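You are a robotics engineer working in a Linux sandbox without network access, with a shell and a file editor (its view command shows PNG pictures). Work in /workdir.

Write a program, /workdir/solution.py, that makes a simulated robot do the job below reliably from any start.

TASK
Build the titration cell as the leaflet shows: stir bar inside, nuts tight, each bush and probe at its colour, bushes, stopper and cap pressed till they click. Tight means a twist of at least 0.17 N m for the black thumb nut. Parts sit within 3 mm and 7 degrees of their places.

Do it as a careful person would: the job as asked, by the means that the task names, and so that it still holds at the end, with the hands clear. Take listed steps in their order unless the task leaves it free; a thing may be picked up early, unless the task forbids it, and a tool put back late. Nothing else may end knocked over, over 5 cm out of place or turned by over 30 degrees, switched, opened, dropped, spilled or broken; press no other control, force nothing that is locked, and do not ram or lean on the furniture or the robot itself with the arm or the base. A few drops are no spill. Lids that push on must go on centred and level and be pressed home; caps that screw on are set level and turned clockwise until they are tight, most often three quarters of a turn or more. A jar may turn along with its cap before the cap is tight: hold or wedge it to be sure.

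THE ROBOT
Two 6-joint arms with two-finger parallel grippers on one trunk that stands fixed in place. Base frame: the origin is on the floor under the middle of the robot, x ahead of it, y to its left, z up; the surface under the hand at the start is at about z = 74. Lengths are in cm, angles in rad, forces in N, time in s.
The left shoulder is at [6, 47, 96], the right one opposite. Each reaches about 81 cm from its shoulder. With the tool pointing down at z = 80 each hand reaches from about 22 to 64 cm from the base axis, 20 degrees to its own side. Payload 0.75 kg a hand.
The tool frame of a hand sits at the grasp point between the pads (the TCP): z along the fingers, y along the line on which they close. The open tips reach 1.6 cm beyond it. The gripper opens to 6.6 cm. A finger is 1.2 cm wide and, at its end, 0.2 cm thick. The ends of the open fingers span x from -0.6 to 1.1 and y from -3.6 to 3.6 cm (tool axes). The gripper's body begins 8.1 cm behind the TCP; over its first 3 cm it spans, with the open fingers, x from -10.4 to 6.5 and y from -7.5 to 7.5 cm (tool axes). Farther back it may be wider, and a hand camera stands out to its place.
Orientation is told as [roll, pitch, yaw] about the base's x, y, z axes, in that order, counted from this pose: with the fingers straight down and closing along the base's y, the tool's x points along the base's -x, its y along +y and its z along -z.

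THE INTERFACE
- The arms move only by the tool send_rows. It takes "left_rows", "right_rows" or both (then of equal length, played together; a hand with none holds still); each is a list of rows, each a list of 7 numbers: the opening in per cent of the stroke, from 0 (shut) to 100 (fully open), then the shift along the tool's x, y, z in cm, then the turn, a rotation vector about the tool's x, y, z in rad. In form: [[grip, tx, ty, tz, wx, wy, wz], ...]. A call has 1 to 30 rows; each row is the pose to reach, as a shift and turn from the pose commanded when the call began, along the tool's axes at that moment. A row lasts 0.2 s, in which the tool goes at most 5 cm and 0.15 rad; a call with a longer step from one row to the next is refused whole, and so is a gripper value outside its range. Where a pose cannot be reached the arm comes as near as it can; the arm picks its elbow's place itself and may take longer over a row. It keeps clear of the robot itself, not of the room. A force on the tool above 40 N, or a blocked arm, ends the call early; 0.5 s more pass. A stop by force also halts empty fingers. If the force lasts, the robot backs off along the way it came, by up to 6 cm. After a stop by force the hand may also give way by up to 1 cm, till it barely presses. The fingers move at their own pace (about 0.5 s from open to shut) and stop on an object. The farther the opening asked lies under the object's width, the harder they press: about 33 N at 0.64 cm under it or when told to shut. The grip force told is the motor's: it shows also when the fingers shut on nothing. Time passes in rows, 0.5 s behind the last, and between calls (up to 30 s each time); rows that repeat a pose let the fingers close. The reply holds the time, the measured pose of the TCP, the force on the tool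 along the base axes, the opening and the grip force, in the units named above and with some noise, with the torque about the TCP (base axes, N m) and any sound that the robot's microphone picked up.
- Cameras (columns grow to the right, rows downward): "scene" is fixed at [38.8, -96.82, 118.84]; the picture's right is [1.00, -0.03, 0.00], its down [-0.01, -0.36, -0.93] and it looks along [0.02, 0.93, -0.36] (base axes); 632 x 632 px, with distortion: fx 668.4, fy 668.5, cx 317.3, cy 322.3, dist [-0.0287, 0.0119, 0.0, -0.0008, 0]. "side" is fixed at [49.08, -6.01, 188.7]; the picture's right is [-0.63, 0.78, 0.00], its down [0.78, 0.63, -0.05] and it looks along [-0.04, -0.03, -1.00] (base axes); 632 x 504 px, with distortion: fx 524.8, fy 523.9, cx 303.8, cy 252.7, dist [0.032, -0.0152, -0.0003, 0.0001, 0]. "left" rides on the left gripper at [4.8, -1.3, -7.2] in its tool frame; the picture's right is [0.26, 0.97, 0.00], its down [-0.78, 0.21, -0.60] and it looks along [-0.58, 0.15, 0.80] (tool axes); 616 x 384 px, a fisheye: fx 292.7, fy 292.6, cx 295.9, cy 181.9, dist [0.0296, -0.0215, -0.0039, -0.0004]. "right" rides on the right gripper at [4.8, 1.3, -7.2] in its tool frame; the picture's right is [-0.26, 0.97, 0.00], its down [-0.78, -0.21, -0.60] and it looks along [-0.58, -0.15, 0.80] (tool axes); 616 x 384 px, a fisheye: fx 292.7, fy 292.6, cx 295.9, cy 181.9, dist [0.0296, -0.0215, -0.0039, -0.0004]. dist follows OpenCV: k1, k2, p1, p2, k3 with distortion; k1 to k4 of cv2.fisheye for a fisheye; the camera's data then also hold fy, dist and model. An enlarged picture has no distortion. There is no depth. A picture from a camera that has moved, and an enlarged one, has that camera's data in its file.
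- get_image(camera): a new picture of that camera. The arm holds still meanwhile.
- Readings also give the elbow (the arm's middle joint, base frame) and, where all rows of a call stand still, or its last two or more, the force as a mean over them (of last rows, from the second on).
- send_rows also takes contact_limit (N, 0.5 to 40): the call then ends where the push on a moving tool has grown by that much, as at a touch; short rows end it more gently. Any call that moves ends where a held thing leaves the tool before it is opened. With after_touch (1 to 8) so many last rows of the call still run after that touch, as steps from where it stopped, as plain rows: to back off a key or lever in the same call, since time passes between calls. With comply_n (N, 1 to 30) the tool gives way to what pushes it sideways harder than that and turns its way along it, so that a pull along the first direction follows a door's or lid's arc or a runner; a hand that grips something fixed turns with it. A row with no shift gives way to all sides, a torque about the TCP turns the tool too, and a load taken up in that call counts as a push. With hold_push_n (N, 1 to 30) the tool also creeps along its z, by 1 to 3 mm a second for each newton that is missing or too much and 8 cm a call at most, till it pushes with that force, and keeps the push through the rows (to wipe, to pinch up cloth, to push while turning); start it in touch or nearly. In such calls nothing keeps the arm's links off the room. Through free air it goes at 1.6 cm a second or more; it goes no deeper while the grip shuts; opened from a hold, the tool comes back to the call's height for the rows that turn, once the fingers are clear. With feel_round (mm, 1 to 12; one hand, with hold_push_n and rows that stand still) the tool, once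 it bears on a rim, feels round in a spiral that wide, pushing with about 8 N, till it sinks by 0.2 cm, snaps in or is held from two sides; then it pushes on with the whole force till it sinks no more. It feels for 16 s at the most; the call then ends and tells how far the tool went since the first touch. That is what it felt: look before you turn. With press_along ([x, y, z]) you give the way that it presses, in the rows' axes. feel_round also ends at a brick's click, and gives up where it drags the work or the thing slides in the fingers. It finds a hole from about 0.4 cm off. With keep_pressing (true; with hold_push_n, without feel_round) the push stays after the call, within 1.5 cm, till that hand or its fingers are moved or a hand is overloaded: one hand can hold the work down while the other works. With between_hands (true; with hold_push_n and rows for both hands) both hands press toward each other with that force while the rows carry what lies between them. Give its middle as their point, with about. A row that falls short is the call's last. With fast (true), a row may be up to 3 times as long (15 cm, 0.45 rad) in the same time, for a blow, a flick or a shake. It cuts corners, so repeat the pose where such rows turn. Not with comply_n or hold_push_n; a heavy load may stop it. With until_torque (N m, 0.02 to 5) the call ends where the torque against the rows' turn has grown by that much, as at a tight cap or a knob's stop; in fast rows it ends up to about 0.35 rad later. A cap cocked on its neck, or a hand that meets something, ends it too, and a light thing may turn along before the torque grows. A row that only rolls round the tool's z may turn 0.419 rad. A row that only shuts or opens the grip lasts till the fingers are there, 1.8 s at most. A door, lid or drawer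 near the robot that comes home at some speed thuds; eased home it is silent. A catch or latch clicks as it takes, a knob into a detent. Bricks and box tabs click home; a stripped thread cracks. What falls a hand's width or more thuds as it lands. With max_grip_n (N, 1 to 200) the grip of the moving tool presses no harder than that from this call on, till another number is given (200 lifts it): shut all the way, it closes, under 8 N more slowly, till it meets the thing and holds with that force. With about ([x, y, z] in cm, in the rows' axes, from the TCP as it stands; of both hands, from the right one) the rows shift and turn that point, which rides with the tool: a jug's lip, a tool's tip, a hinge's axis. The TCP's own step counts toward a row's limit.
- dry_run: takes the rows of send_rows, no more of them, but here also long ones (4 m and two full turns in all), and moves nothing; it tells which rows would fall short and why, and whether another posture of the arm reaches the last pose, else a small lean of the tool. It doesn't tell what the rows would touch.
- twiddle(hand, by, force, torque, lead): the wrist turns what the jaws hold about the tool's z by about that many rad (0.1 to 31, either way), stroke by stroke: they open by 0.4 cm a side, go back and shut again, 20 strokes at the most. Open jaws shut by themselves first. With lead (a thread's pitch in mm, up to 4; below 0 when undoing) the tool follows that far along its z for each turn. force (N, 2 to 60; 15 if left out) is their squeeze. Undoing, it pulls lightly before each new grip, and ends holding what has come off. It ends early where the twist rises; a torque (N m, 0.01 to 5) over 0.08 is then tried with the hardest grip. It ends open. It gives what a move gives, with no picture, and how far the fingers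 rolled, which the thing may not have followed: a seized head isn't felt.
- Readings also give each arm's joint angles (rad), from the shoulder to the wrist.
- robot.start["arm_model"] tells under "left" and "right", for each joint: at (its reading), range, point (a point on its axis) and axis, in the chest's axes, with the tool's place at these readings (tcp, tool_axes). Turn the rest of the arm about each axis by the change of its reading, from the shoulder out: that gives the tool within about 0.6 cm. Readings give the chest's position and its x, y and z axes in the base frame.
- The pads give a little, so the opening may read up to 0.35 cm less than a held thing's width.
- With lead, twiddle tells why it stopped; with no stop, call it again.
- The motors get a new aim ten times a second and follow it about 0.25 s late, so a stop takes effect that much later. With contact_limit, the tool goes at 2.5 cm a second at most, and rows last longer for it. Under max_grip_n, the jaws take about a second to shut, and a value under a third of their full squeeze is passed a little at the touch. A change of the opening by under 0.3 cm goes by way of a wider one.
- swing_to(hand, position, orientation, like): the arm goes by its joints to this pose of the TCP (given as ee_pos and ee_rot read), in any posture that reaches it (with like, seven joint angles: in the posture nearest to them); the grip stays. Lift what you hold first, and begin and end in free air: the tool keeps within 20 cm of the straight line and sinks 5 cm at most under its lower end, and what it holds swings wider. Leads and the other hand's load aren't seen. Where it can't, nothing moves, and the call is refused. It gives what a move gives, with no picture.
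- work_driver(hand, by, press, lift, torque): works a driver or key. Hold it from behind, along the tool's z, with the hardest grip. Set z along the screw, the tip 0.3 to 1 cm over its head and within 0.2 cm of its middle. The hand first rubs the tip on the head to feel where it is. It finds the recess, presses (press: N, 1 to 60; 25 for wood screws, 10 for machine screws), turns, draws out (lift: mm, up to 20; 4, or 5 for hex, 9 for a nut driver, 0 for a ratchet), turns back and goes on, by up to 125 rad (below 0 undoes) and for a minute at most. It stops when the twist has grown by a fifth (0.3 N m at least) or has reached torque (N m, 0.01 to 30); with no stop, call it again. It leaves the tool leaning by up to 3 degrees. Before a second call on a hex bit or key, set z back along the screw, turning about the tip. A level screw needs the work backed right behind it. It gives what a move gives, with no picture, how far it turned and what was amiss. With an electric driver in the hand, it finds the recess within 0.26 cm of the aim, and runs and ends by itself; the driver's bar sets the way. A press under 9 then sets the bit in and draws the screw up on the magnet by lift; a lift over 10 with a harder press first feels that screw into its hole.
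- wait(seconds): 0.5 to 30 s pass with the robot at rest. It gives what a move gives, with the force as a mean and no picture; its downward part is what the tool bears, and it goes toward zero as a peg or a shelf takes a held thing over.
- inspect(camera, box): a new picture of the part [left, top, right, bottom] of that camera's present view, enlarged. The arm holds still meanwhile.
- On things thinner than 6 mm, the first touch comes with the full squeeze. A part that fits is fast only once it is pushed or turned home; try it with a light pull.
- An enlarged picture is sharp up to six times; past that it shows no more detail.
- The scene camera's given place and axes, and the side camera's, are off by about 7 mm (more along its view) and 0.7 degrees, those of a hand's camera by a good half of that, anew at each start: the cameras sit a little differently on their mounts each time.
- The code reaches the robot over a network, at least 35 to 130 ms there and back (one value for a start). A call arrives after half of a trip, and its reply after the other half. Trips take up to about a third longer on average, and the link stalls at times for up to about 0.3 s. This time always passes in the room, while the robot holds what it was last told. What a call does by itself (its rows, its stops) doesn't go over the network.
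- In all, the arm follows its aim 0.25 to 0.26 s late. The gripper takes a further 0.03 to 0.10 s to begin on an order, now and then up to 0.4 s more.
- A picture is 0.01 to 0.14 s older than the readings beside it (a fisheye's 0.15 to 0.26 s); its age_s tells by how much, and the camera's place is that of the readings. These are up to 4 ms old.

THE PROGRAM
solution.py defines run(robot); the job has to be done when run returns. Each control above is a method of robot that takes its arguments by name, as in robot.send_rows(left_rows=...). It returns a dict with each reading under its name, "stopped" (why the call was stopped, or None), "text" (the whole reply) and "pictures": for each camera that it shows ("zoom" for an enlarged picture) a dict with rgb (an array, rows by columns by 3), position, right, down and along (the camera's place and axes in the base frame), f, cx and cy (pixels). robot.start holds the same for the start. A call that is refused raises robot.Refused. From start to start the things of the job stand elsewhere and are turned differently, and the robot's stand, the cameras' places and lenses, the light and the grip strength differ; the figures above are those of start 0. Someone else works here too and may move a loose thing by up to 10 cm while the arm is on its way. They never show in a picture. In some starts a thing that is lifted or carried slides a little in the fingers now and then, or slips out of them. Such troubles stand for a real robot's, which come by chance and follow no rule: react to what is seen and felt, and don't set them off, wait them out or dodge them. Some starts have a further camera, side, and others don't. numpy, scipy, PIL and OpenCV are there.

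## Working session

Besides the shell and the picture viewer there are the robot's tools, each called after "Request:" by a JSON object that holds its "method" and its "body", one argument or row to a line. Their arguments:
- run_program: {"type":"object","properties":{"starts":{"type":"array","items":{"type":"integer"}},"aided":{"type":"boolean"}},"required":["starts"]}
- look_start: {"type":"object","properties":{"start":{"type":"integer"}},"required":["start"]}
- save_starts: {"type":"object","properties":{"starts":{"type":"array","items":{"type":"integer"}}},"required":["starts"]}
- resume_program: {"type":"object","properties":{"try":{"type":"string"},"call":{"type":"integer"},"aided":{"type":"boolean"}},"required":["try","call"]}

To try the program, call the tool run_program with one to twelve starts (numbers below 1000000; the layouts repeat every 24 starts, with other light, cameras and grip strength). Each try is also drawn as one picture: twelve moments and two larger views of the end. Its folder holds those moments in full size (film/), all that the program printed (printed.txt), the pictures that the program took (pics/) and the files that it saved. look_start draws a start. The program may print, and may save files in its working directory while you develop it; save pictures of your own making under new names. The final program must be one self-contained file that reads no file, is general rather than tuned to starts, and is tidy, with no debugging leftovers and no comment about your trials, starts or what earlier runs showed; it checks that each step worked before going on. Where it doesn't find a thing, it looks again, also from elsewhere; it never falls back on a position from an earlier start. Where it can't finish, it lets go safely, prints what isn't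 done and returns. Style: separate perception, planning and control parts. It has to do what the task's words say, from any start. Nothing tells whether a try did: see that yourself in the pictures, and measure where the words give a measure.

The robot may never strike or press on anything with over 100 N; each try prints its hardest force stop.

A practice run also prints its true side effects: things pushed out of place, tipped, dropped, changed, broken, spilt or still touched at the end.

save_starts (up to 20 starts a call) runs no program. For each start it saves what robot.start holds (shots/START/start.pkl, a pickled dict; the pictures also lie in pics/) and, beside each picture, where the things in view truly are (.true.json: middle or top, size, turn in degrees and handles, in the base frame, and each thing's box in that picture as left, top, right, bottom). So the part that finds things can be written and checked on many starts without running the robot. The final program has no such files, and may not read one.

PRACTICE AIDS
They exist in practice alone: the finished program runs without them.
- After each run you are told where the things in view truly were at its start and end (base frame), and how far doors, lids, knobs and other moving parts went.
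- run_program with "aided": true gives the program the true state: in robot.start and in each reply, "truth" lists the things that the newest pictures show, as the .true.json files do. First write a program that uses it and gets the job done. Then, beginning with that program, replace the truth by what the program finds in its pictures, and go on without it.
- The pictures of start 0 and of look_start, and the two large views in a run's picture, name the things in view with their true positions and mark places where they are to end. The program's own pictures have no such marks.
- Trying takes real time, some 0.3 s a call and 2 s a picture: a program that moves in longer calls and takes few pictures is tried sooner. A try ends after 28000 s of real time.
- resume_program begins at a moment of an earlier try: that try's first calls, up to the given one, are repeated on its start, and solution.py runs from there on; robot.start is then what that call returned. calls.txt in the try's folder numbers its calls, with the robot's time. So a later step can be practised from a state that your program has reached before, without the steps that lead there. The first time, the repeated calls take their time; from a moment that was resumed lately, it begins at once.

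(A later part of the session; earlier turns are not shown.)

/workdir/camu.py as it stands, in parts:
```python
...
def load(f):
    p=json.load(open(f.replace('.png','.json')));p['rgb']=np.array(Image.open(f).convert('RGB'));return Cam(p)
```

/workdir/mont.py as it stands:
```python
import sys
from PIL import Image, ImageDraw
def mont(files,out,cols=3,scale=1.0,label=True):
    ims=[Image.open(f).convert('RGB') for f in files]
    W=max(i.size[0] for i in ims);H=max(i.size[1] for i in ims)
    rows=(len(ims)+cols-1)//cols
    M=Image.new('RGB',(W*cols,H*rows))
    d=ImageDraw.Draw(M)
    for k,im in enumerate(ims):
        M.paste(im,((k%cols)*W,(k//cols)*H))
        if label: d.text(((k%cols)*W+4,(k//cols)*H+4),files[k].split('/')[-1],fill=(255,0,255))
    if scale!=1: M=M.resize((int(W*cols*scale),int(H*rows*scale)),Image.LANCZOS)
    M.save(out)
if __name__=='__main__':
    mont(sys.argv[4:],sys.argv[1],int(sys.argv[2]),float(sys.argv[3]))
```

View /workdir/v/a.png

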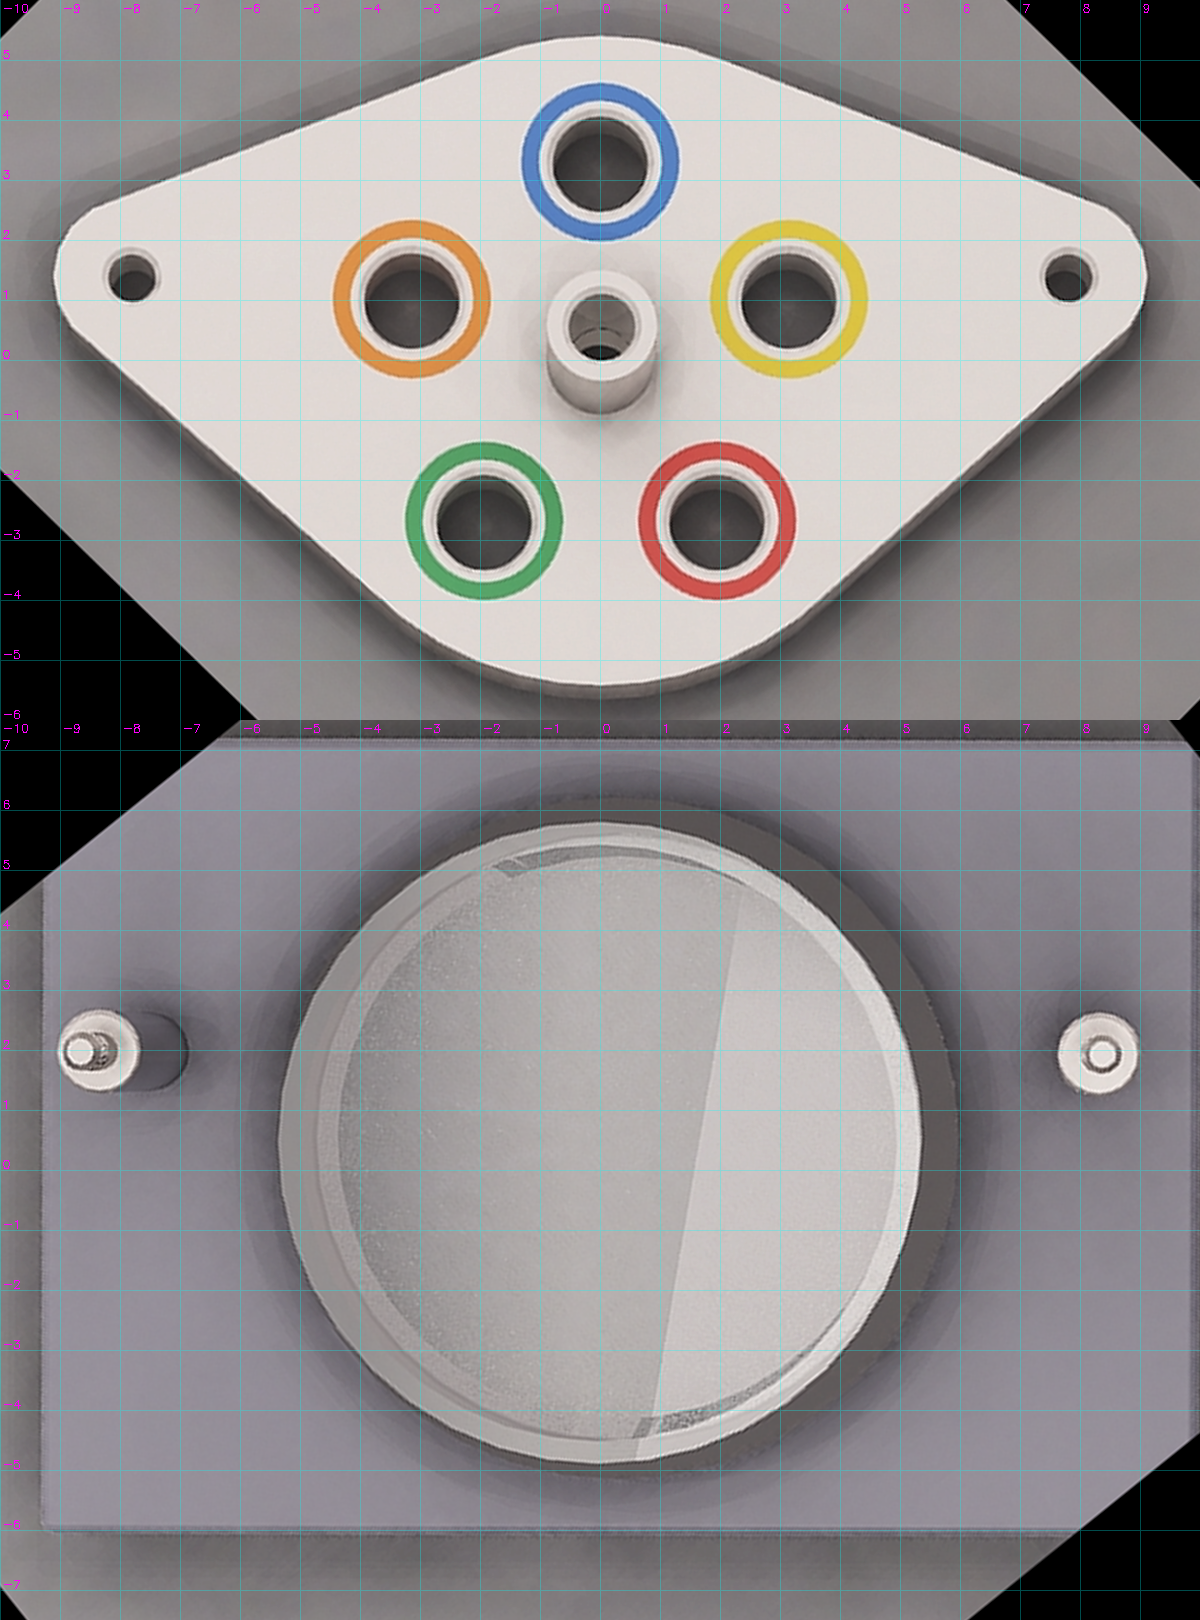

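```bash
cd /workdir; python3 - <<'E'
import pickle,numpy as np
from scipy.spatial.transform import Rotation as Rot
np.set_printoptions(precision=3,suppress=True,linewidth=200)
for i in (0,1,5):
  s=pickle.load(open(f'shots/{i}/start.pkl','rb'))
  for h in ('left','right'):
    m=s['arm_model'][h];at=np.array(m['at']);P=np.array(m['point']);A=np.array(m['axis'])
    tcp=np.array(m['tcp']);R=np.array(m['tool_axes'])
    # unwind to zero
    for j in range(7):
        if j==2: continue
        r=Rot.from_rotvec(-at[j]*A[j]/np.linalg.norm(A[j])).as_matrix()
        o=P[j].copy()
        P[j+1:]=(P[j+1:]-o)@r.T+o;A[j+1:]=A[j+1:]@r.T;tcp=r@(tcp-o)+o;R=R@r.T
    print(i,h,(P-P[1]).round(2).tolist(),A.round(3).tolist(),(tcp-P[1]).round(2),R.round(3).tolist())
    p=s['pictures'][h];Rt=Rot.from_euler('xyz',s[h+'_ee_rot']).as_matrix()@np.diag([-1.,1,-1])
    print('   cam',Rt.T@(p['position']-s[h+'_ee_pos']),Rt.T@p['right'],Rt.T@p['along'],p['f'],p['cx'],p['cy'],p['dist'])
E
cat runs/004_start0/pics/02{2_right,3_zoom}.json
```

```text
0 left [[0.0, 0.0, -4.81], [0.0, 0.0, 0.0], [0.0, 0.0, 0.0], [5.96, 0.01, 30.0], [5.95, 0.01, 50.0], [5.96, 0.0, 60.0], [5.96, 0.0, 70.47]] [[0.0, 0.0, -1.0], [0.0, 1.0, 0.0], [0.0, 0.0, 0.0], [0.0, 1.0, -0.0], [-0.0, 0.0, -1.0], [0.0, 1.0, -0.0], [0.0, 0.0, -1.0]] [ 5.96  0.   79.98] [[1.0, -0.001, 0.001], [0.001, 1.0, -0.0], [-0.001, -0.0, 1.0]]
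   cam [ 4.938 -1.292 -7.239] [ 0.254  0.967 -0.   ] [-0.576  0.152  0.803] 292.7 295.9 181.9 [ 0.03  -0.021 -0.004 -0.   ]
0 right [[0.0, 0.0, -4.8], [0.0, 0.0, 0.0], [0.0, 0.0, 0.0], [5.95, 0.0, 30.0], [5.96, -0.0, 50.0], [5.96, -0.0, 60.0], [5.96, 0.0, 70.47]] [[0.0, 0.0, 1.0], [0.0, 1.0, 0.0], [0.0, 0.0, 0.0], [0.0, 1.0, -0.0], [0.0, -0.0, 1.0], [-0.0, 1.0, 0.0], [-0.0, -0.0, 1.0]] [ 5.94  0.01 79.97] [[1.0, 0.001, 0.001], [-0.001, 1.0, 0.0], [-0.001, -0.0, 1.0]]
   cam [ 4.758  1.216 -7.182] [-0.257  0.967 -0.   ] [-0.576 -0.153  0.803] 292.7 295.9 181.9 [ 0.03  -0.021 -0.004 -0.   ]
1 left [[0.0, 0.0, -4.81], [0.0, 0.0, 0.0], [0.0, 0.0, 0.0], [5.96, 0.0, 30.0], [5.96, -0.01, 50.0], [5.96, 0.0, 59.99], [5.95, -0.0, 70.47]] [[0.0, 0.0, -1.0], [-0.0, 1.0, 0.0], [0.0, 0.0, 0.0], [-0.0, 1.0, -0.0], [-0.0, -0.0, -1.0], [-0.0, 1.0, -0.0], [-0.0, 0.0, -1.0]] [ 5.94  0.   79.97] [[1.0, -0.001, 0.001], [0.001, 1.0, 0.0], [-0.001, -0.0, 1.0]]
   cam [ 4.985 -1.264 -7.209] [0.255 0.967 0.001] [-0.578  0.151  0.802] 292.7 295.9 181.9 [ 0.03  -0.021 -0.004 -0.   ]
1 right [[0.0, 0.0, -4.8], [0.0, 0.0, 0.0], [0.0, 0.0, 0.0], [5.95, -0.0, 30.0], [5.95, -0.0, 50.0], [5.95, 0.0, 60.0], [5.95, -0.01, 70.48]] [[0.0, 0.0, 1.0], [-0.0, 1.0, 0.0], [0.0, 0.0, 0.0], [-0.0, 1.0, -0.0], [-0.0, 0.0, 1.0], [-0.0, 1.0, -0.0], [-0.0, -0.0, 1.0]] [ 5.94 -0.   79.97] [[1.0, 0.001, 0.001], [-0.001, 1.0, -0.0], [-0.001, -0.0, 1.0]]
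   cam [ 4.752  1.248 -7.216] [-0.257  0.966  0.001] [-0.577 -0.154  0.802] 292.7 295.9 181.9 [ 0.03  -0.021 -0.004 -0.   ]
5 left [[0.0, 0.0, -4.81], [0.0, 0.0, 0.0], [0.0, 0.0, 0.0], [5.95, -0.0, 30.0], [5.95, -0.0, 50.01], [5.95, 0.0, 60.01], [5.95, -0.0, 70.48]] [[0.0, 0.0, -1.0], [0.0, 1.0, 0.0], [0.0, 0.0, 0.0], [0.0, 1.0, -0.0], [0.0, -0.0, -1.0], [-0.0, 1.0, 0.0], [0.0, 0.0, -1.0]] [ 5.95 -0.01 79.98] [[1.0, -0.001, 0.001], [0.001, 1.0, 0.0], [-0.001, -0.0, 1.0]]
   cam [ 4.804 -1.202 -7.254] [0.255 0.967 0.002] [-0.578  0.152  0.802] 292.7 295.9 181.9 [ 0.03  -0.021 -0.004 -0.   ]
5 right [[0.0, 0.0, -4.8], [0.0, 0.0, 0.0], [0.0, 0.0, 0.0], [5.96, -0.0, 30.0], [5.96, 0.01, 50.0], [5.95, 0.0, 60.0], [5.95, -0.0, 70.48]] [[0.0, 0.0, 1.0], [-0.0, 1.0, 0.0], [0.0, 0.0, 0.0], [-0.0, 1.0, -0.0], [0.0, -0.0, 1.0], [0.0, 1.0, -0.0], [0.0, 0.0, 1.0]] [ 5.95 -0.   79.98] [[1.0, 0.001, 0.001], [-0.001, 1.0, -0.0], [-0.001, 0.0, 1.0]]
   cam [ 4.878  1.233 -7.201] [-0.255  0.967  0.   ] [-0.577 -0.153  0.802] 292.7 295.9 181.9 [ 0.03  -0.021 -0.004 -0.   ]
{"position": [33.71, -34.94, 96.91], "right": [-0.9663, 0.2574, 0.0079], "down": [0.2124, 0.7794, 0.5893], "along": [0.1455, 0.5712, -0.8078], "f": 292.7, "cx": 295.9, "cy": 181.9, "fy": 292.6, "dist": [0.0296, -0.0215, -0.0039, -0.0004], "model": "fisheye", "age_s": 0.208}{"position": [33.71, -34.94, 96.91], "right": [-0.9663, 0.2574, 0.0079], "down": [0.2125, 0.7795, 0.5893], "along": [0.1455, 0.5712, -0.8079], "f": 819.2, "cx": 294.1, "cy": 470.0, "age_s": 0.228}
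```

Request:
{"method": "save_starts", "body": {
  "starts": [24,25,48,77,100,1001,5002,77777]
}}

```text
shots/24: start.pkl, pics/000_scene.true.json, pics/000_right.true.json, pics/000_left.true.json, pics/000_side.true.json
shots/25: start.pkl, pics/000_scene.true.json, pics/000_right.true.json, pics/000_left.true.json, pics/000_side.true.json
shots/48: start.pkl, pics/000_scene.true.json, pics/000_right.true.json, pics/000_left.true.json, pics/000_side.true.json
shots/77: start.pkl, pics/000_scene.true.json, pics/000_right.true.json, pics/000_left.true.json, pics/000_side.true.json
shots/100: start.pkl, pics/000_scene.true.json, pics/000_right.true.json, pics/000_left.true.json, pics/000_side.true.json
shots/1001: start.pkl, pics/000_scene.true.json, pics/000_right.true.json, pics/000_left.true.json, pics/000_side.true.json
shots/5002: start.pkl, pics/000_scene.true.json, pics/000_right.true.json, pics/000_left.true.json, pics/000_side.true.json
shots/77777: start.pkl, pics/000_scene.true.json, pics/000_right.true.json, pics/000_left.true.json, pics/000_side.true.json
```

```bash
cd /workdir; cat > klib.py <<'E'
import numpy as np, time, pickle
from scipy.spatial.transform import Rotation as Rot
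R0=np.diag([-1.,1,-1])
def rot_of(rpy): return Rot.from_euler('xyz',rpy).as_matrix()@R0
def rpy_of(R): return Rot.from_matrix(R@R0.T).as_euler('xyz')
def Rz(a): c,s=np.cos(a),np.sin(a);return np.array([[c,-s,0],[s,c,0],[0,0,1.]])
def Ry(a): c,s=np.cos(a),np.sin(a);return np.array([[c,0,s],[0,1,0],[-s,0,c]])
def toolR(az,lean): return Rz(az)@Ry(-lean)@R0
def logR(R): return Rot.from_matrix(R).as_rotvec()
def expR(w): return Rot.from_rotvec(w).as_matrix()
class Kin:
    def __init__(s,start,h):
        s.sh=np.array(start['arm_model'][h]['point'][1])+start['chest position']
        s.sign=np.array([-1,1,1,-1,1,-1.]) if h=='left' else np.ones(6)
    def frames(s,q):
        R1=Rz(q[0]);R2=R1@Ry(q[1]);R3=R2@Ry(q[2]);R4=R3@Rz(q[3]);R5=R4@Ry(q[4]);R6=R5@Rz(q[5])
        e=s.sh+R2@[5.955,0,30];w=e+R3@[0,0,30];t=w+R6@[0,0,19.975]
        return [s.sh,s.sh,e,w,w,w],[R1[:,2],R2[:,1],R3[:,1],R4[:,2],R5[:,1],R6[:,2]],t,R6
    def fk(s,q): return s.frames(q)[2:]
    def jac(s,q):
        P,A,t,R=s.frames(q)
        return np.array([[*np.cross(a,t-p),*a] for p,a in zip(P,A)]).T
    def ik(s,p,R,near=None):
        w=p-R[:,2]*19.975-s.sh;q0=np.arctan2(w[1],w[0]);r=np.hypot(w[0],w[1]);d=np.hypot(r,w[2])
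        L1=np.hypot(5.955,30);off=np.arctan2(5.955,30)
        c=(d*d-L1*L1-900)/(60*L1)
        if abs(c)>1: return None
        b=np.arccos(c);q1=np.arctan2(r,w[2])-np.arctan2(30*np.sin(b),L1+30*c)-off;q2=b+off
        M=(Rz(q0)@Ry(q1+q2)).T@R
        q4=np.arccos(np.clip(M[2,2],-1,1));q3=np.arctan2(M[1,2],M[0,2]);q5=np.arctan2(M[2,1],-M[2,0])
        wrap=lambda a:(a+np.pi)%(2*np.pi)-np.pi
        A=np.array([q0,q1,q2,q3,q4,q5]);B=np.array([q0,q1,q2,wrap(q3+np.pi),-q4,wrap(q5+np.pi)])
        if near is None: near=np.zeros(6)
        return min((A,B),key=lambda q:np.abs(q-near)[3:].sum())
    def read(s,j): return np.array(j)[[0,1,3,4,5,6]]*s.sign
    def like(s,q): q=q*s.sign;return [float(x) for x in (q[0],q[1],0,*q[2:])]
class X:
    def __init__(s,robot):
        s.r=robot; s.st=dict(robot.start); s.grip={'left':100,'right':100}; s.log=[]
        s.kin={h:Kin(robot.start,h) for h in ('left','right')}
        s.cmd={h:s.pose(h) for h in ('left','right')}
        s.n=0
    def upd(s,r,tag=''):
        s.n+=1
        for k,v in r.items():
            if k!='pictures': s.st[k]=v
        s.log.append((s.n,tag,{k:v for k,v in s.st.items() if k not in('pictures','arm_model')},dict(s.cmd),{c:{k:v for k,v in p.items() if k!='rgb'} for c,p in r.get('pictures',{}).items()}))
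        return r
    def pose(s,h): return np.array(s.st[h+'_ee_pos']),rot_of(s.st[h+'_ee_rot'])
    def q(s,h): return s.kin[h].read(s.st[h+'_joint angles'])
    def send(s,h,poses,grip=None,tag='rows',**kw):
        if grip is not None: s.grip[h]=grip
        p0,Ra=s.cmd[h]
        rows=[[float(x) for x in (s.grip[h],*(Ra.T@(p-p0)),*logR(Ra.T@R))] for p,R in poses]
        r=s.r.send_rows(**{h+'_rows':rows},**kw);s.cmd[h]=poses[-1]
        return s.upd(r,tag)
    def go(s,h,p,R=None,step=3,hold=0,**kw):
        p0,Ra=s.cmd[h];p=np.array(p,float)
        if R is None: R=Ra
        w=logR(Ra.T@R);n=max(1,int(np.ceil(max(np.linalg.norm(p-p0)/step,np.linalg.norm(w)/0.12))))
        return s.send(h,[(p0+(p-p0)*k/n,Ra@expR(w*k/n)) for k in range(1,n+1)]+[(p,R)]*hold,**kw)
    def swing(s,h,p,R):
        p=np.array(p,float);q=s.kin[h].ik(p,R)
        r=s.r.swing_to(hand=h,position=[float(v) for v in p],orientation=[float(v) for v in rpy_of(R)],like=s.kin[h].like(q));s.cmd[h]=(p,R)
        return s.upd(r,'swing')
    def pic(s,h,tag='pic'): return s.upd(s.r.get_image(camera=h),tag)
    def show(s,h,tag=''):
        print(s.n,tag,'t',s.st['time'],s.st[h+'_ee_pos'],s.st[h+'_ee_rot'],'F',s.st[h+'_ft_force'],s.st[h+'_wrist_torque'],'w',s.st[h+'_gripper_width'],s.st[h+'_gripper_force'],s.st['stopped'])
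    def save(s): pickle.dump(s.log,open('log.pkl','wb'))
E
cat klib.py > solution.py; cat >> solution.py <<'E'
def run(robot):
    x=X(robot);t0=time.time()
    T={t['name']:np.array(t['centre']) for t in robot.start['truth']}
    lid=T['cell lid']
    cells={(54.6,26.5):(47.4,-0.3),(62.3,26.3):(53,-5.7)}
    key=min([((54.6,26.5),(47.4,-0.3)),((62,27),(57.5,-5)),((63,16),(54,-5.3)),((68,24),(58.5,0.3))],key=lambda k:np.hypot(*(lid[:2]-k[0])))
    cell=np.array([*key[1],88.])
    rng=np.random.default_rng(1)
    x.go('right',x.cmd['right'][0]+[0,0,3]);x.swing('right',[35,-35,102],toolR(0.3,0))
    for h,sg in (('left',1),('right',-1)):
        K=x.kin[h];n=0
        while n<16:
            tgt=cell if (h=='right' or n>=8) else np.array([*lid[:2],80])
            lean=rng.uniform(0,0.85);a0=np.arctan2(*(tgt-K.sh)[1::-1]);az=a0+rng.uniform(-0.7,0.7)
            R=toolR(az,lean);view=R@[-0.35,0,0.93]
            p=tgt-[0,0,4]-view*rng.uniform(10,22)-R@[4.8,0,-7.2]
            p=p+rng.uniform(-2,2,3)
            q=K.ik(p,R)
            if q is None or q[2]<0.5 or q[1]>1.15 or p[2]<(90 if tgt is cell else 84) or abs(q[4])<0.25 or np.abs(q[[3,5]]).max()>2.5: continue
            try:
                if n==8: x.go(h,x.cmd[h][0]+[-3,0,8])
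                x.swing(h,p,R)
            except robot.Refused as e:
                print('refused',e);n+=0.5;continue
            n+=1
            x.upd(robot.wait(seconds=0.5),'wait');x.pic(h,'view')
        # fine steps
        tgt=cell;a0=np.arctan2(*(tgt-K.sh)[1::-1]);R=toolR(a0,0.6);p=tgt+[0,0,4]
        while True:
            q=K.ik(p,R)
            if q is not None and q[2]>0.6: break
            p=p-Rz(a0)[:,0]
        x.swing(h,p,R);x.pic(h,'fine')
        for k in range(24):
            dq=rng.normal(size=6)*[0.004,0.004,0.006,0.01,0.01,0.01]
            x.send(h,[K.fk(q+dq)],tag='step');x.upd(robot.wait(seconds=0.5),'wait')
            if k%2==0: x.pic(h,'fine')
        x.go(h,p+[-8,8*sg,8]);x.swing(h,[32,35*sg,102],toolR(-0.3*sg,0))
    print(time.time()-t0)
    x.save()
E
```

```text
(no output)
```

Request:
{"method": "run_program", "body": {
  "starts": [0,1,2,5],
  "aided": true
}}

```text
start 0: the program ran to its end; ended at 208 s after 228 calls; force stops 0; side effects: none; picture: runs/006_start0/film.png
truly, at the start (base frame, cm): long stir bar middle [27.4, 15.9, 74.5], turned 41.0 degrees; cell lid middle [54.6, 26.5, 75.5], turned -7.0 degrees; blue electrode middle [53.4, -27.3, 79.8], turned -107.0 degrees; yellow temperature probe middle [49.4, -23.4, 79.4], turned -107.0 degrees; red dosing tip middle [47.9, -28.2, 79.6], turned -107.0 degrees; green gas frit middle [54.9, -22.5, 79.4], turned -107.0 degrees; orange drying tube middle [51.9, -32.1, 81.3], turned -107.0 degrees; black thumb nut middle [34.1, 28.2, 74.7], turned -102.0 degrees; black thumb nut middle [31.6, 21.1, 74.7], turned 143.0 degrees; blue port bush middle [36.2, 17.4, 75.1], turned -122.0 degrees; yellow port bush middle [49.1, 15.7, 75.1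], turned -141.0 degrees; red port bush middle [46.8, -13.2, 75.1], turned 161.0 degrees; green port bush middle [59.0, -39.7, 75.1], turned -51.0 degrees; orange port bush middle [33.2, 4.5, 75.1], turned -75.0 degrees; orange drying tube cap middle [39.1, -24.1, 74.6], turned 71.0 degrees; purple stopper middle [37.3, -9.4, 75.5], turned 72.0 degrees
truly, at the end (base frame, cm): long stir bar middle [27.4, 15.9, 74.5], turned 41.0 degrees; cell lid middle [54.6, 26.5, 75.5], turned -7.0 degrees; blue electrode middle [53.4, -27.3, 79.8], turned -107.0 degrees; yellow temperature probe middle [49.4, -23.4, 79.4], turned -107.0 degrees; red dosing tip middle [47.9, -28.2, 79.6], turned -107.0 degrees; green gas frit middle [54.9, -22.5, 79.4], turned -107.0 degrees; orange drying tube middle [51.9, -32.1, 81.3], turned -107.0 degrees; black thumb nut middle [34.1, 28.2, 74.7], turned -102.0 degrees; black thumb nut middle [31.6, 21.1, 74.7], turned 143.0 degrees; blue port bush middle [36.2, 17.4, 75.1], turned -122.0 degrees; yellow port bush middle [49.1, 15.7, 75.1], turned -141.0 degrees; red port bush middle [46.8, -13.2, 75.1], turned 161.0 degrees; green port bush middle [59.0, -39.7, 75.1], turned -51.0 degrees; orange port bush middle [33.2, 4.5, 75.1], turned -75.0 degrees; orange drying tube cap middle [39.1, -24.1, 74.6], turned 71.0 degrees; purple stopper middle [37.3, -9.4, 75.5], turned 72.0 degrees
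315.82358598709106

start 1: the program ran to its end; ended at 199 s after 228 calls; force stops 0; side effects: none; picture: runs/006_start1/film.png
truly, at the start (base frame, cm): long stir bar middle [40.1, 7.7, 74.5], turned -5.0 degrees; cell lid middle [62.0, 27.3, 75.5], turned -108.0 degrees; blue electrode middle [66.1, -21.7, 79.8], turned -65.0 degrees; yellow temperature probe middle [60.5, -21.6, 79.4], turned -65.0 degrees; red dosing tip middle [62.6, -26.1, 79.6], turned -65.0 degrees; green gas frit middle [64.0, -17.2, 79.4], turned -65.0 degrees; orange drying tube middle [68.2, -26.3, 81.3], turned -65.0 degrees; black thumb nut middle [46.0, 22.6, 74.7], turned 32.0 degrees; black thumb nut middle [40.5, 17.8, 74.7], turned -144.0 degrees; blue port bush middle [40.1, 24.0, 75.1], turned 85.0 degrees; yellow port bush middle [47.7, -0.4, 75.1], turned -121.0 degrees; red port bush middle [41.2, -16.4, 75.1], turned 69.0 degrees; green port bush middle [46.1, -32.3, 75.1], turned 150.0 degrees; orange port bush middle [46.3, 12.5, 75.1], turned 7.0 degrees; orange drying tube cap middle [40.2, -33.6, 74.6], turned -70.0 degrees; purple stopper middle [39.8, -7.9, 75.5], turned -158.0 degrees
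truly, at the end (base frame, cm): long stir bar middle [40.1, 7.7, 74.5], turned -5.0 degrees; cell lid middle [62.0, 27.3, 75.5], turned -108.0 degrees; blue electrode middle [66.1, -21.7, 79.8], turned -65.0 degrees; yellow temperature probe middle [60.5, -21.6, 79.4], turned -65.0 degrees; red dosing tip middle [62.6, -26.1, 79.6], turned -65.0 degrees; green gas frit middle [64.0, -17.2, 79.4], turned -65.0 degrees; orange drying tube middle [68.2, -26.3, 81.3], turned -65.0 degrees; black thumb nut middle [46.0, 22.6, 74.7], turned 32.0 degrees; black thumb nut middle [40.5, 17.8, 74.7], turned -144.0 degrees; blue port bush middle [40.1, 24.0, 75.1], turned 85.0 degrees; yellow port bush middle [47.7, -0.4, 75.1], turned -121.0 degrees; red port bush middle [41.2, -16.4, 75.1], turned 69.0 degrees; green port bush middle [46.1, -32.3, 75.1], turned 150.0 degrees; orange port bush middle [46.3, 12.5, 75.1], turned 7.0 degrees; orange drying tube cap middle [40.2, -33.6, 74.6], turned -70.0 degrees; purple stopper middle [39.8, -7.9, 75.5], turned -158.0 degrees
307.84144711494446

start 2: the program ran to its end; ended at 208 s after 228 calls; force stops 0; side effects: none; picture: runs/006_start2/film.png
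truly, at the start (base frame, cm): long stir bar middle [41.6, -7.5, 74.5], turned -49.0 degrees; cell lid middle [63.1, 16.3, 75.5], turned 89.0 degrees; blue electrode middle [63.1, -24.2, 79.8], turned -122.0 degrees; yellow temperature probe middle [60.2, -19.5, 79.4], turned -122.0 degrees; red dosing tip middle [57.5, -23.7, 79.6], turned -122.0 degrees; green gas frit middle [65.7, -20.0, 79.4], turned -122.0 degrees; orange drying tube middle [60.5, -28.5, 81.3], turned -122.0 degrees; black thumb nut middle [34.4, 22.6, 74.7], turned 132.0 degrees; black thumb nut middle [38.7, 10.5, 74.7], turned 145.0 degrees; blue port bush middle [46.5, 21.1, 75.1], turned 108.0 degrees; yellow port bush middle [44.6, 10.4, 75.1], turned 136.0 degrees; red port bush middle [41.1, -16.2, 75.1], turned -6.0 degrees; green port bush middle [49.0, -24.7, 75.1], turned -84.0 degrees; orange port bush middle [39.6, 3.6, 75.1], turned 149.0 degrees; orange drying tube cap middle [46.1, -29.0, 74.6], turned 64.0 degrees; purple stopper middle [48.9, -18.4, 75.5], turned 54.0 degrees
truly, at the end (base frame, cm): long stir bar middle [41.6, -7.5, 74.5], turned -49.0 degrees; cell lid middle [63.1, 16.3, 75.5], turned 89.0 degrees; blue electrode middle [63.1, -24.2, 79.8], turned -122.0 degrees; yellow temperature probe middle [60.2, -19.5, 79.4], turned -122.0 degrees; red dosing tip middle [57.5, -23.7, 79.6], turned -122.0 degrees; green gas frit middle [65.7, -20.0, 79.4], turned -122.0 degrees; orange drying tube middle [60.5, -28.5, 81.3], turned -122.0 degrees; black thumb nut middle [34.4, 22.6, 74.7], turned 132.0 degrees; black thumb nut middle [38.7, 10.5, 74.7], turned 145.0 degrees; blue port bush middle [46.5, 21.1, 75.1], turned 108.0 degrees; yellow port bush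 middle [44.6, 10.4, 75.1], turned 136.0 degrees; red port bush middle [41.1, -16.2, 75.1], turned -6.0 degrees; green port bush middle [49.0, -24.7, 75.1], turned -84.0 degrees; orange port bush middle [39.6, 3.6, 75.1], turned 149.0 degrees; orange drying tube cap middle [46.1, -29.0, 74.6], turned 64.0 degrees; purple stopper middle [48.9, -18.4, 75.5], turned 54.0 degrees
309.37041425704956

start 5: the program ran to its end; ended at 186 s after 228 calls; force stops 0; side effects: none; picture: runs/006_start5/film.png
truly, at the start (base frame, cm): long stir bar middle [48.4, 20.7, 74.5], turned -42.0 degrees; cell lid middle [68.1, 23.8, 75.5], turned 7.0 degrees; blue electrode middle [63.1, -26.7, 79.8], turned -65.0 degrees; yellow temperature probe middle [57.5, -26.5, 79.4], turned -65.0 degrees; red dosing tip middle [59.6, -31.1, 79.6], turned -65.0 degrees; green gas frit middle [61.0, -22.2, 79.4], turned -65.0 degrees; orange drying tube middle [65.2, -31.2, 81.3], turned -65.0 degrees; black thumb nut middle [40.3, 23.4, 74.7], turned -102.0 degrees; black thumb nut middle [38.2, 12.8, 74.7], turned -110.0 degrees; blue port bush middle [47.7, 26.0, 75.1], turned -63.0 degrees; yellow port bush middle [55.2, 18.4, 75.1], turned -30.0 degrees; red port bush middle [50.2, -13.8, 75.1], turned -111.0 degrees; green port bush middle [49.4, -36.7, 75.1], turned 104.0 degrees; orange port bush middle [42.2, -1.7, 75.1], turned 16.0 degrees; orange drying tube cap middle [37.2, -18.9, 74.6], turned 158.0 degrees; purple stopper middle [45.9, -6.0, 75.5], turned -53.0 degrees
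truly, at the end (base frame, cm): long stir bar middle [48.4, 20.7, 74.5], turned -42.0 degrees; cell lid middle [68.1, 23.8, 75.5], turned 7.0 degrees; blue electrode middle [63.1, -26.7, 79.8], turned -65.0 degrees; yellow temperature probe middle [57.5, -26.5, 79.4], turned -65.0 degrees; red dosing tip middle [59.6, -31.1, 79.6], turned -65.0 degrees; green gas frit middle [61.0, -22.2, 79.4], turned -65.0 degrees; orange drying tube middle [65.2, -31.2, 81.3], turned -65.0 degrees; black thumb nut middle [40.3, 23.4, 74.7], turned -102.0 degrees; black thumb nut middle [38.2, 12.8, 74.7], turned -110.0 degrees; blue port bush middle [47.7, 26.0, 75.1], turned -63.0 degrees; yellow port bush middle [55.2, 18.4, 75.1], turned -30.0 degrees; red port bush middle [50.2, -13.8, 75.1], turned -111.0 degrees; green port bush middle [49.4, -36.7, 75.1], turned 104.0 degrees; orange port bush middle [42.2, -1.7, 75.1], turned 16.0 degrees; orange drying tube cap middle [37.2, -18.9, 74.6], turned 158.0 degrees; purple stopper middle [45.9, -6.0, 75.5], turned -53.0 degrees
292.72657465934753
```

```bash
cd /workdir; ls runs; tail -n 3 runs/00[5-9]*/printed.txt
```

```text
003_start4
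004_start0
006_start0
006_start1
006_start2
006_start5
==> runs/006_start0/printed.txt <==
315.82358598709106

==> runs/006_start1/printed.txt <==
307.84144711494446

==> runs/006_start2/printed.txt <==
309.37041425704956

==> runs/006_start5/printed.txt <==
292.72657465934753
```

```bash
cd /workdir; cat > an1.py <<'E'
from klib import *
np.set_printoptions(precision=2,suppress=True,linewidth=200)
import matplotlib
E
python3 -c "import matplotlib" ; cat > an1.py <<'E'
from klib import *
import sys
np.set_printoptions(precision=1,suppress=True,linewidth=220)
for st in (0,5):
  L=pickle.load(open(f'runs/006_start{st}/log.pkl','rb'));S=pickle.load(open(f'shots/{st}/start.pkl','rb'))
  for h in ('left','right'):
    K=Kin(S,h);D=[];prev=None
    for i,(n,tag,s,cmd,pics) in enumerate(L):
        if tag=='step' and not np.allclose(cmd[h][0],L[i-1][3][h][0]):
            def st_(s):
                qr=K.read(s[h+'_joint angles']);q=K.ik(np.array(s[h+'_ee_pos']),rot_of(s[h+'_ee_rot']),qr)
                F=np.r_[s[h+'_ft_force'],np.array(s[h+'_wrist_torque'])*100]
                return qr,q,K.jac(q).T@F/100
            qr0,q0,_=st_(L[i-1][2]);qr,q,tau=st_(s);qr2,q2,tau2=st_(L[i+1][2])
            qc=K.ik(*cmd[h],q)
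            D.append(np.r_[qc-qr2,tau2])
            if st==0 and h=='right': print('want',(qc-qr0)*1e3,'left',(qc-qr)*1e3,'creep',(qr2-qr)*1e3,'ikdiff',(q-qr)*1e3,'tau',tau2)
    D=np.array(D)
    for j in range(6):
        a,b=np.polyfit(D[:,j],D[:,6+j],1);print(st,h,j,'kp %.0f off %.2f res %.2f'%(a,b,np.std(D[:,6+j]-a*D[:,j]-b)),'band mrad %.1f %.1f'%(D[:,j].min()*1e3,D[:,j].max()*1e3))
E
python3 an1.py; P=runs/006_start1/pics; python3 mont.py v/a.png 3 1 $(ls $P/*_left.png | sed -n '2,4p;10,15p') $(ls $P/*_right.png | sed -n '2,4p')
```

```text
0 left 0 kp -88 off 0.01 res 0.32 band mrad -2.9 2.7
0 left 1 kp -135 off -1.84 res 0.84 band mrad -23.0 -8.0
0 left 2 kp -260 off -2.14 res 1.50 band mrad -15.1 -6.0
0 left 3 kp 3 off -0.00 res 0.09 band mrad -7.2 8.5
0 left 4 kp -126 off 0.17 res 0.79 band mrad -11.6 6.4
0 left 5 kp -4 off -0.01 res 0.07 band mrad -10.8 6.8
want [  2.7 -30.5  10.8   5.5   6.2 -11.2] left [  2.7 -30.5  -0.2   5.5  -0.8  -5.2] creep [0. 0. 2. 0. 0. 0.] ikdiff [ 0.3  0.8 -1.2  0.7  0.9 -0.9] tau [-0.5  0.4 -2.7 -0.2 -2.2 -0.1]
want [ -1.3 -22.7 -27.6  -7.7  -4.8   7.7] left [ -1.3 -22.7 -13.6  -5.7  -5.8   6.7] creep [0. 0. 0. 0. 0. 0.] ikdiff [ 0.4 -0.3 -0.2 -0.4 -0.9  0.5] tau [-0.3  2.1  3.  -0.   1.4  0.1]
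want [  4.5 -27.3   6.2  -2.3 -29.9 -14.9] left [  3.5 -26.3  -0.8   1.7 -10.9  -2.9] creep [ 2.  0.  5.  0. -5.  0.] ikdiff [ 0.5  1.  -2.2 -0.   0.5  0.5] tau [-0.4 -0.2 -3.3  0.  -2.1  0.1]
want [ -4.6 -27.3 -12.9 -26.5 -12.2   8.7] left [ -2.6 -27.3 -10.9 -11.5  -7.2   8.7] creep [-1.  0.  0.  0.  0.  0.] ikdiff [-0.2 -0.7  0.8  0.6 -1.2  1.2] tau [-0.1  1.6  1.6  0.1  0.7  0.1]
want [  1.7 -27.4 -12.4   0.9  33.    3. ] left [  1.7 -27.4 -12.4  -2.1   4.    3. ] creep [0. 0. 0. 0. 2. 0.] ikdiff [ 0.9 -1.2  1.  -0.8 -1.8  1.6] tau [ 0.4  1.7  0.5  0.  -0.2 -0. ]
want [  7.3 -18.8  -5.5  15.3 -16.8   2.5] left [ -0.7 -18.8  -5.5  13.3  -6.8  -6.5] creep [ 0. -2.  0. 10. -2. -2.] ikdiff [-0.4 -2.   1.1  2.5 -3.7 -0.4] tau [ 0.2 -0.3 -1.  -0.1 -0.6 -0.1]
want [ -6.4 -23.1  -4.   18.5  11.2   3.1] left [ -5.4 -23.1  -4.    2.5   4.2   6.1] creep [0. 0. 2. 0. 0. 0.] ikdiff [ 0.7  0.8 -0.3 -1.8 -0.9  0.6] tau [ 0.5 -0.  -2.2 -0.  -1.7 -0.1]
want [ -2.2 -26.2 -14.5 -13.2 -23.   19.8] left [ -2.2 -26.2 -12.5  -1.2  -9.    0.8] creep [ 0.  0.  0. -2.  0.  0.] ikdiff [ 0.7  0.9 -1.1 -2.4 -0.1  4.1] tau [-0.3  2.2  1.5  0.1  0.6  0.1]
want [ -2.7 -18.   -7.3   9.7  -5.  -20.5] left [ -2.7 -18.   -2.3   4.7 -10.   -4.5] creep [ 0.  0.  0.  0.  0. -2.] ikdiff [ 0.5 -1.2  1.2 -0.9 -0.5  1.2] tau [-0.1  0.5  1.5 -0.2  0.9 -0.1]
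want [ -4.6 -22.   -8.8   7.9 -21.6   7.2] left [ -4.6 -22.   -6.8   2.9 -12.6   5.2] creep [-2.  0. -3.  2.  0.  0.] ikdiff [-0.6  0.2 -1.3  0.1 -0.3  1.6] tau [ 0.3  1.4  2.9 -0.   1.7 -0.1]
want [ -6.9 -25.2  -3.7   4.5  10.5  18.8] left [ -1.9 -25.2  -3.7  -4.5  -2.5  11.8] creep [0. 0. 0. 0. 0. 3.] ikdiff [ 0.6  0.1  0.3 -1.4 -2.9  2.6] tau [0.4 0.9 1.1 0.1 0.4 0. ]
want [  1.1 -28.3   0.6 -25.9  -3.7   9. ] left [  1.1 -28.3   0.6   2.1  -3.7  -2. ] creep [0. 0. 0. 0. 0. 0.] ikdiff [-0.1 -0.4 -0.6  2.  -1.3 -0.7] tau [ 0.5  0.3 -1.1  0.2 -0.9  0. ]
want [  1.9 -25.5   0.5  15.9 -22.8 -12.7] left [  1.9 -25.5   0.5  10.9 -11.8  -3.7] creep [0. 0. 0. 2. 0. 0.] ikdiff [ 0.8 -0.9 -0.2 -0.5 -1.3  3.8] tau [ 0.1  0.  -0.5 -0.1 -0.2 -0.1]
want [  1.3 -25.3   0.2   8.5  -5.6 -13.4] left [  1.3 -25.3   0.2  -0.5  -3.6   0.6] creep [ 0. -2.  0.  0.  0.  0.] ikdiff [ 0.3 -0.8 -1.   0.7  1.4  1.4] tau [ 0.6 -1.1 -2.7  0.  -1.5 -0.1]
want [  3.6 -20.3  12.8 -12.1 -13.2  18.2] left [  3.6 -20.3  -2.2  -5.1  -3.2   4.2] creep [ 0.  0.  0. -2.  0.  0.] ikdiff [ 0.4  0.4  0.9 -0.4 -2.6  1.3] tau [-0.2 -1.1 -2.9  0.  -1.6  0. ]
want [  4.3 -24.1 -21.1   6.3  -2.9  -8.7] left [  4.3 -24.1 -13.1  -0.7  -4.9  -0.7] creep [0. 0. 0. 0. 1. 0.] ikdiff [-0.   0.7  0.4  1.3 -1.5 -2.2] tau [ 0.6  2.1  2.8  0.   1.2 -0.1]
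want [ -8.3 -22.1 -17.1  -2.7  26.7  -0. ] left [ -3.3 -22.1 -17.1  -0.7   6.7  -0. ] creep [-2.  0.  0.  0.  1. -2.] ikdiff [-1.1  0.8 -1.9 -0.7  0.7 -0. ] tau [ 0.5  1.   0.8 -0.   0.2 -0.1]
want [ 10.5 -23.8  -9.7 -13.4   0.9   4. ] left [  5.5 -23.8  -7.7  -5.4   0.9   2. ] creep [ 0.  0.  0. -2.  0.  1.] ikdiff [ 0.2  0.5 -0.3 -2.   0.3  2.2] tau [-0.4  0.7 -0.6  0.  -0.7  0.1]
want [  8.9 -26.   -3.8  12.4   4.5  19.8] left [  6.9 -26.   -5.8  -1.6   2.5  10.8] creep [0. 0. 0. 1. 0. 0.] ikdiff [ 0.7  0.1 -3.2 -0.8  1.6  2. ] tau [-0.4  0.  -2.  -0.2 -1.5 -0.1]
want [ -2.2 -25.8 -14.9   9.9 -12.5 -14. ] left [ -0.2 -23.8  -8.9  -3.1  -0.5   7. ] creep [ 0.  0. -1. -4.  5.  5.] ikdiff [ 0.6  1.8 -0.2  1.2 -0.9 -2.1] tau [0.4 1.8 2.7 0.2 1.3 0.1]
want [  2.2 -29.5  -7.8  -3.2  -0.7  10. ] left [  2.2 -29.5  -5.8  -3.2  -5.7   6. ] creep [0. 0. 0. 0. 0. 0.] ikdiff [ 0.7  0.6  1.5 -0.3 -1.6 -0. ] tau [0.2 2.2 1.3 0.1 0.2 0.1]
want [ -1.6 -16.9  15.2 -24.8  -9.6   0.1] left [ -1.6 -16.9  -0.8  -3.8  -2.6  -1.9] creep [0. 0. 0. 0. 0. 0.] ikdiff [-0.2 -1.4  1.8  0.4 -2.  -0.6] tau [ 0.3 -1.1 -1.9  0.2 -1.1  0.1]
want [  3.8 -19.2 -12.4  -0.4  -2.9  -3.7] left [  3.8 -19.2 -12.4  -0.4   0.1   5.3] creep [0. 0. 0. 0. 0. 0.] ikdiff [-0.6  0.4 -0.5  0.6 -0.5  0.3] tau [-0.  -0.1 -0.7 -0.  -0.3 -0. ]
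want [  1.8 -19.5  -7.6   2.6  -2.9  22.2] left [  1.8 -19.5  -8.6   0.6   2.1   3.2] creep [0. 0. 2. 0. 0. 0.] ikdiff [-0.2  0.4  0.3 -0.2 -0.   0.9] tau [-0.5 -1.3 -3.1 -0.3 -1.7 -0.1]
0 right 0 kp -44 off 0.11 res 0.35 band mrad -5.4 6.9
0 right 1 kp -144 off -2.83 res 0.97 band mrad -30.5 -16.8
0 right 2 kp -177 off -1.40 res 1.84 band mrad -17.1 0.6
0 right 3 kp -14 off -0.00 res 0.11 band mrad -11.5 8.9
0 right 4 kp -128 off -0.77 res 0.98 band mrad -12.6 5.7
0 right 5 kp 2 off -0.01 res 0.08 band mrad -5.2 10.8
5 left 0 kp 12 off 0.00 res 0.38 band mrad -4.8 3.4
5 left 1 kp -82 off -2.22 res 1.32 band mrad -38.6 -4.9
5 left 2 kp 70 off -0.38 res 1.96 band mrad -35.9 22.5
5 left 3 kp -3 off -0.01 res 0.12 band mrad -6.3 4.7
5 left 4 kp -143 off -1.33 res 1.56 band mrad -18.3 14.2
5 left 5 kp -9 off -0.02 res 0.05 band mrad -9.8 8.1
5 right 0 kp -43 off 0.06 res 0.35 band mrad -4.7 3.8
5 right 1 kp -27 off -0.91 res 1.64 band mrad -25.0 -7.5
5 right 2 kp -75 off -1.74 res 2.43 band mrad -28.4 -1.3
5 right 3 kp -1 off -0.00 res 0.10 band mrad -5.2 7.2
5 right 4 kp -137 off -0.22 res 1.63 band mrad -10.2 11.5
5 right 5 kp -3 off -0.01 res 0.04 band mrad -5.4 10.0Traceback (most recent call last):
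  File "<string>", line 1, in <module>
    import matplotlib
ModuleNotFoundError: No module named 'matplotlib'
```

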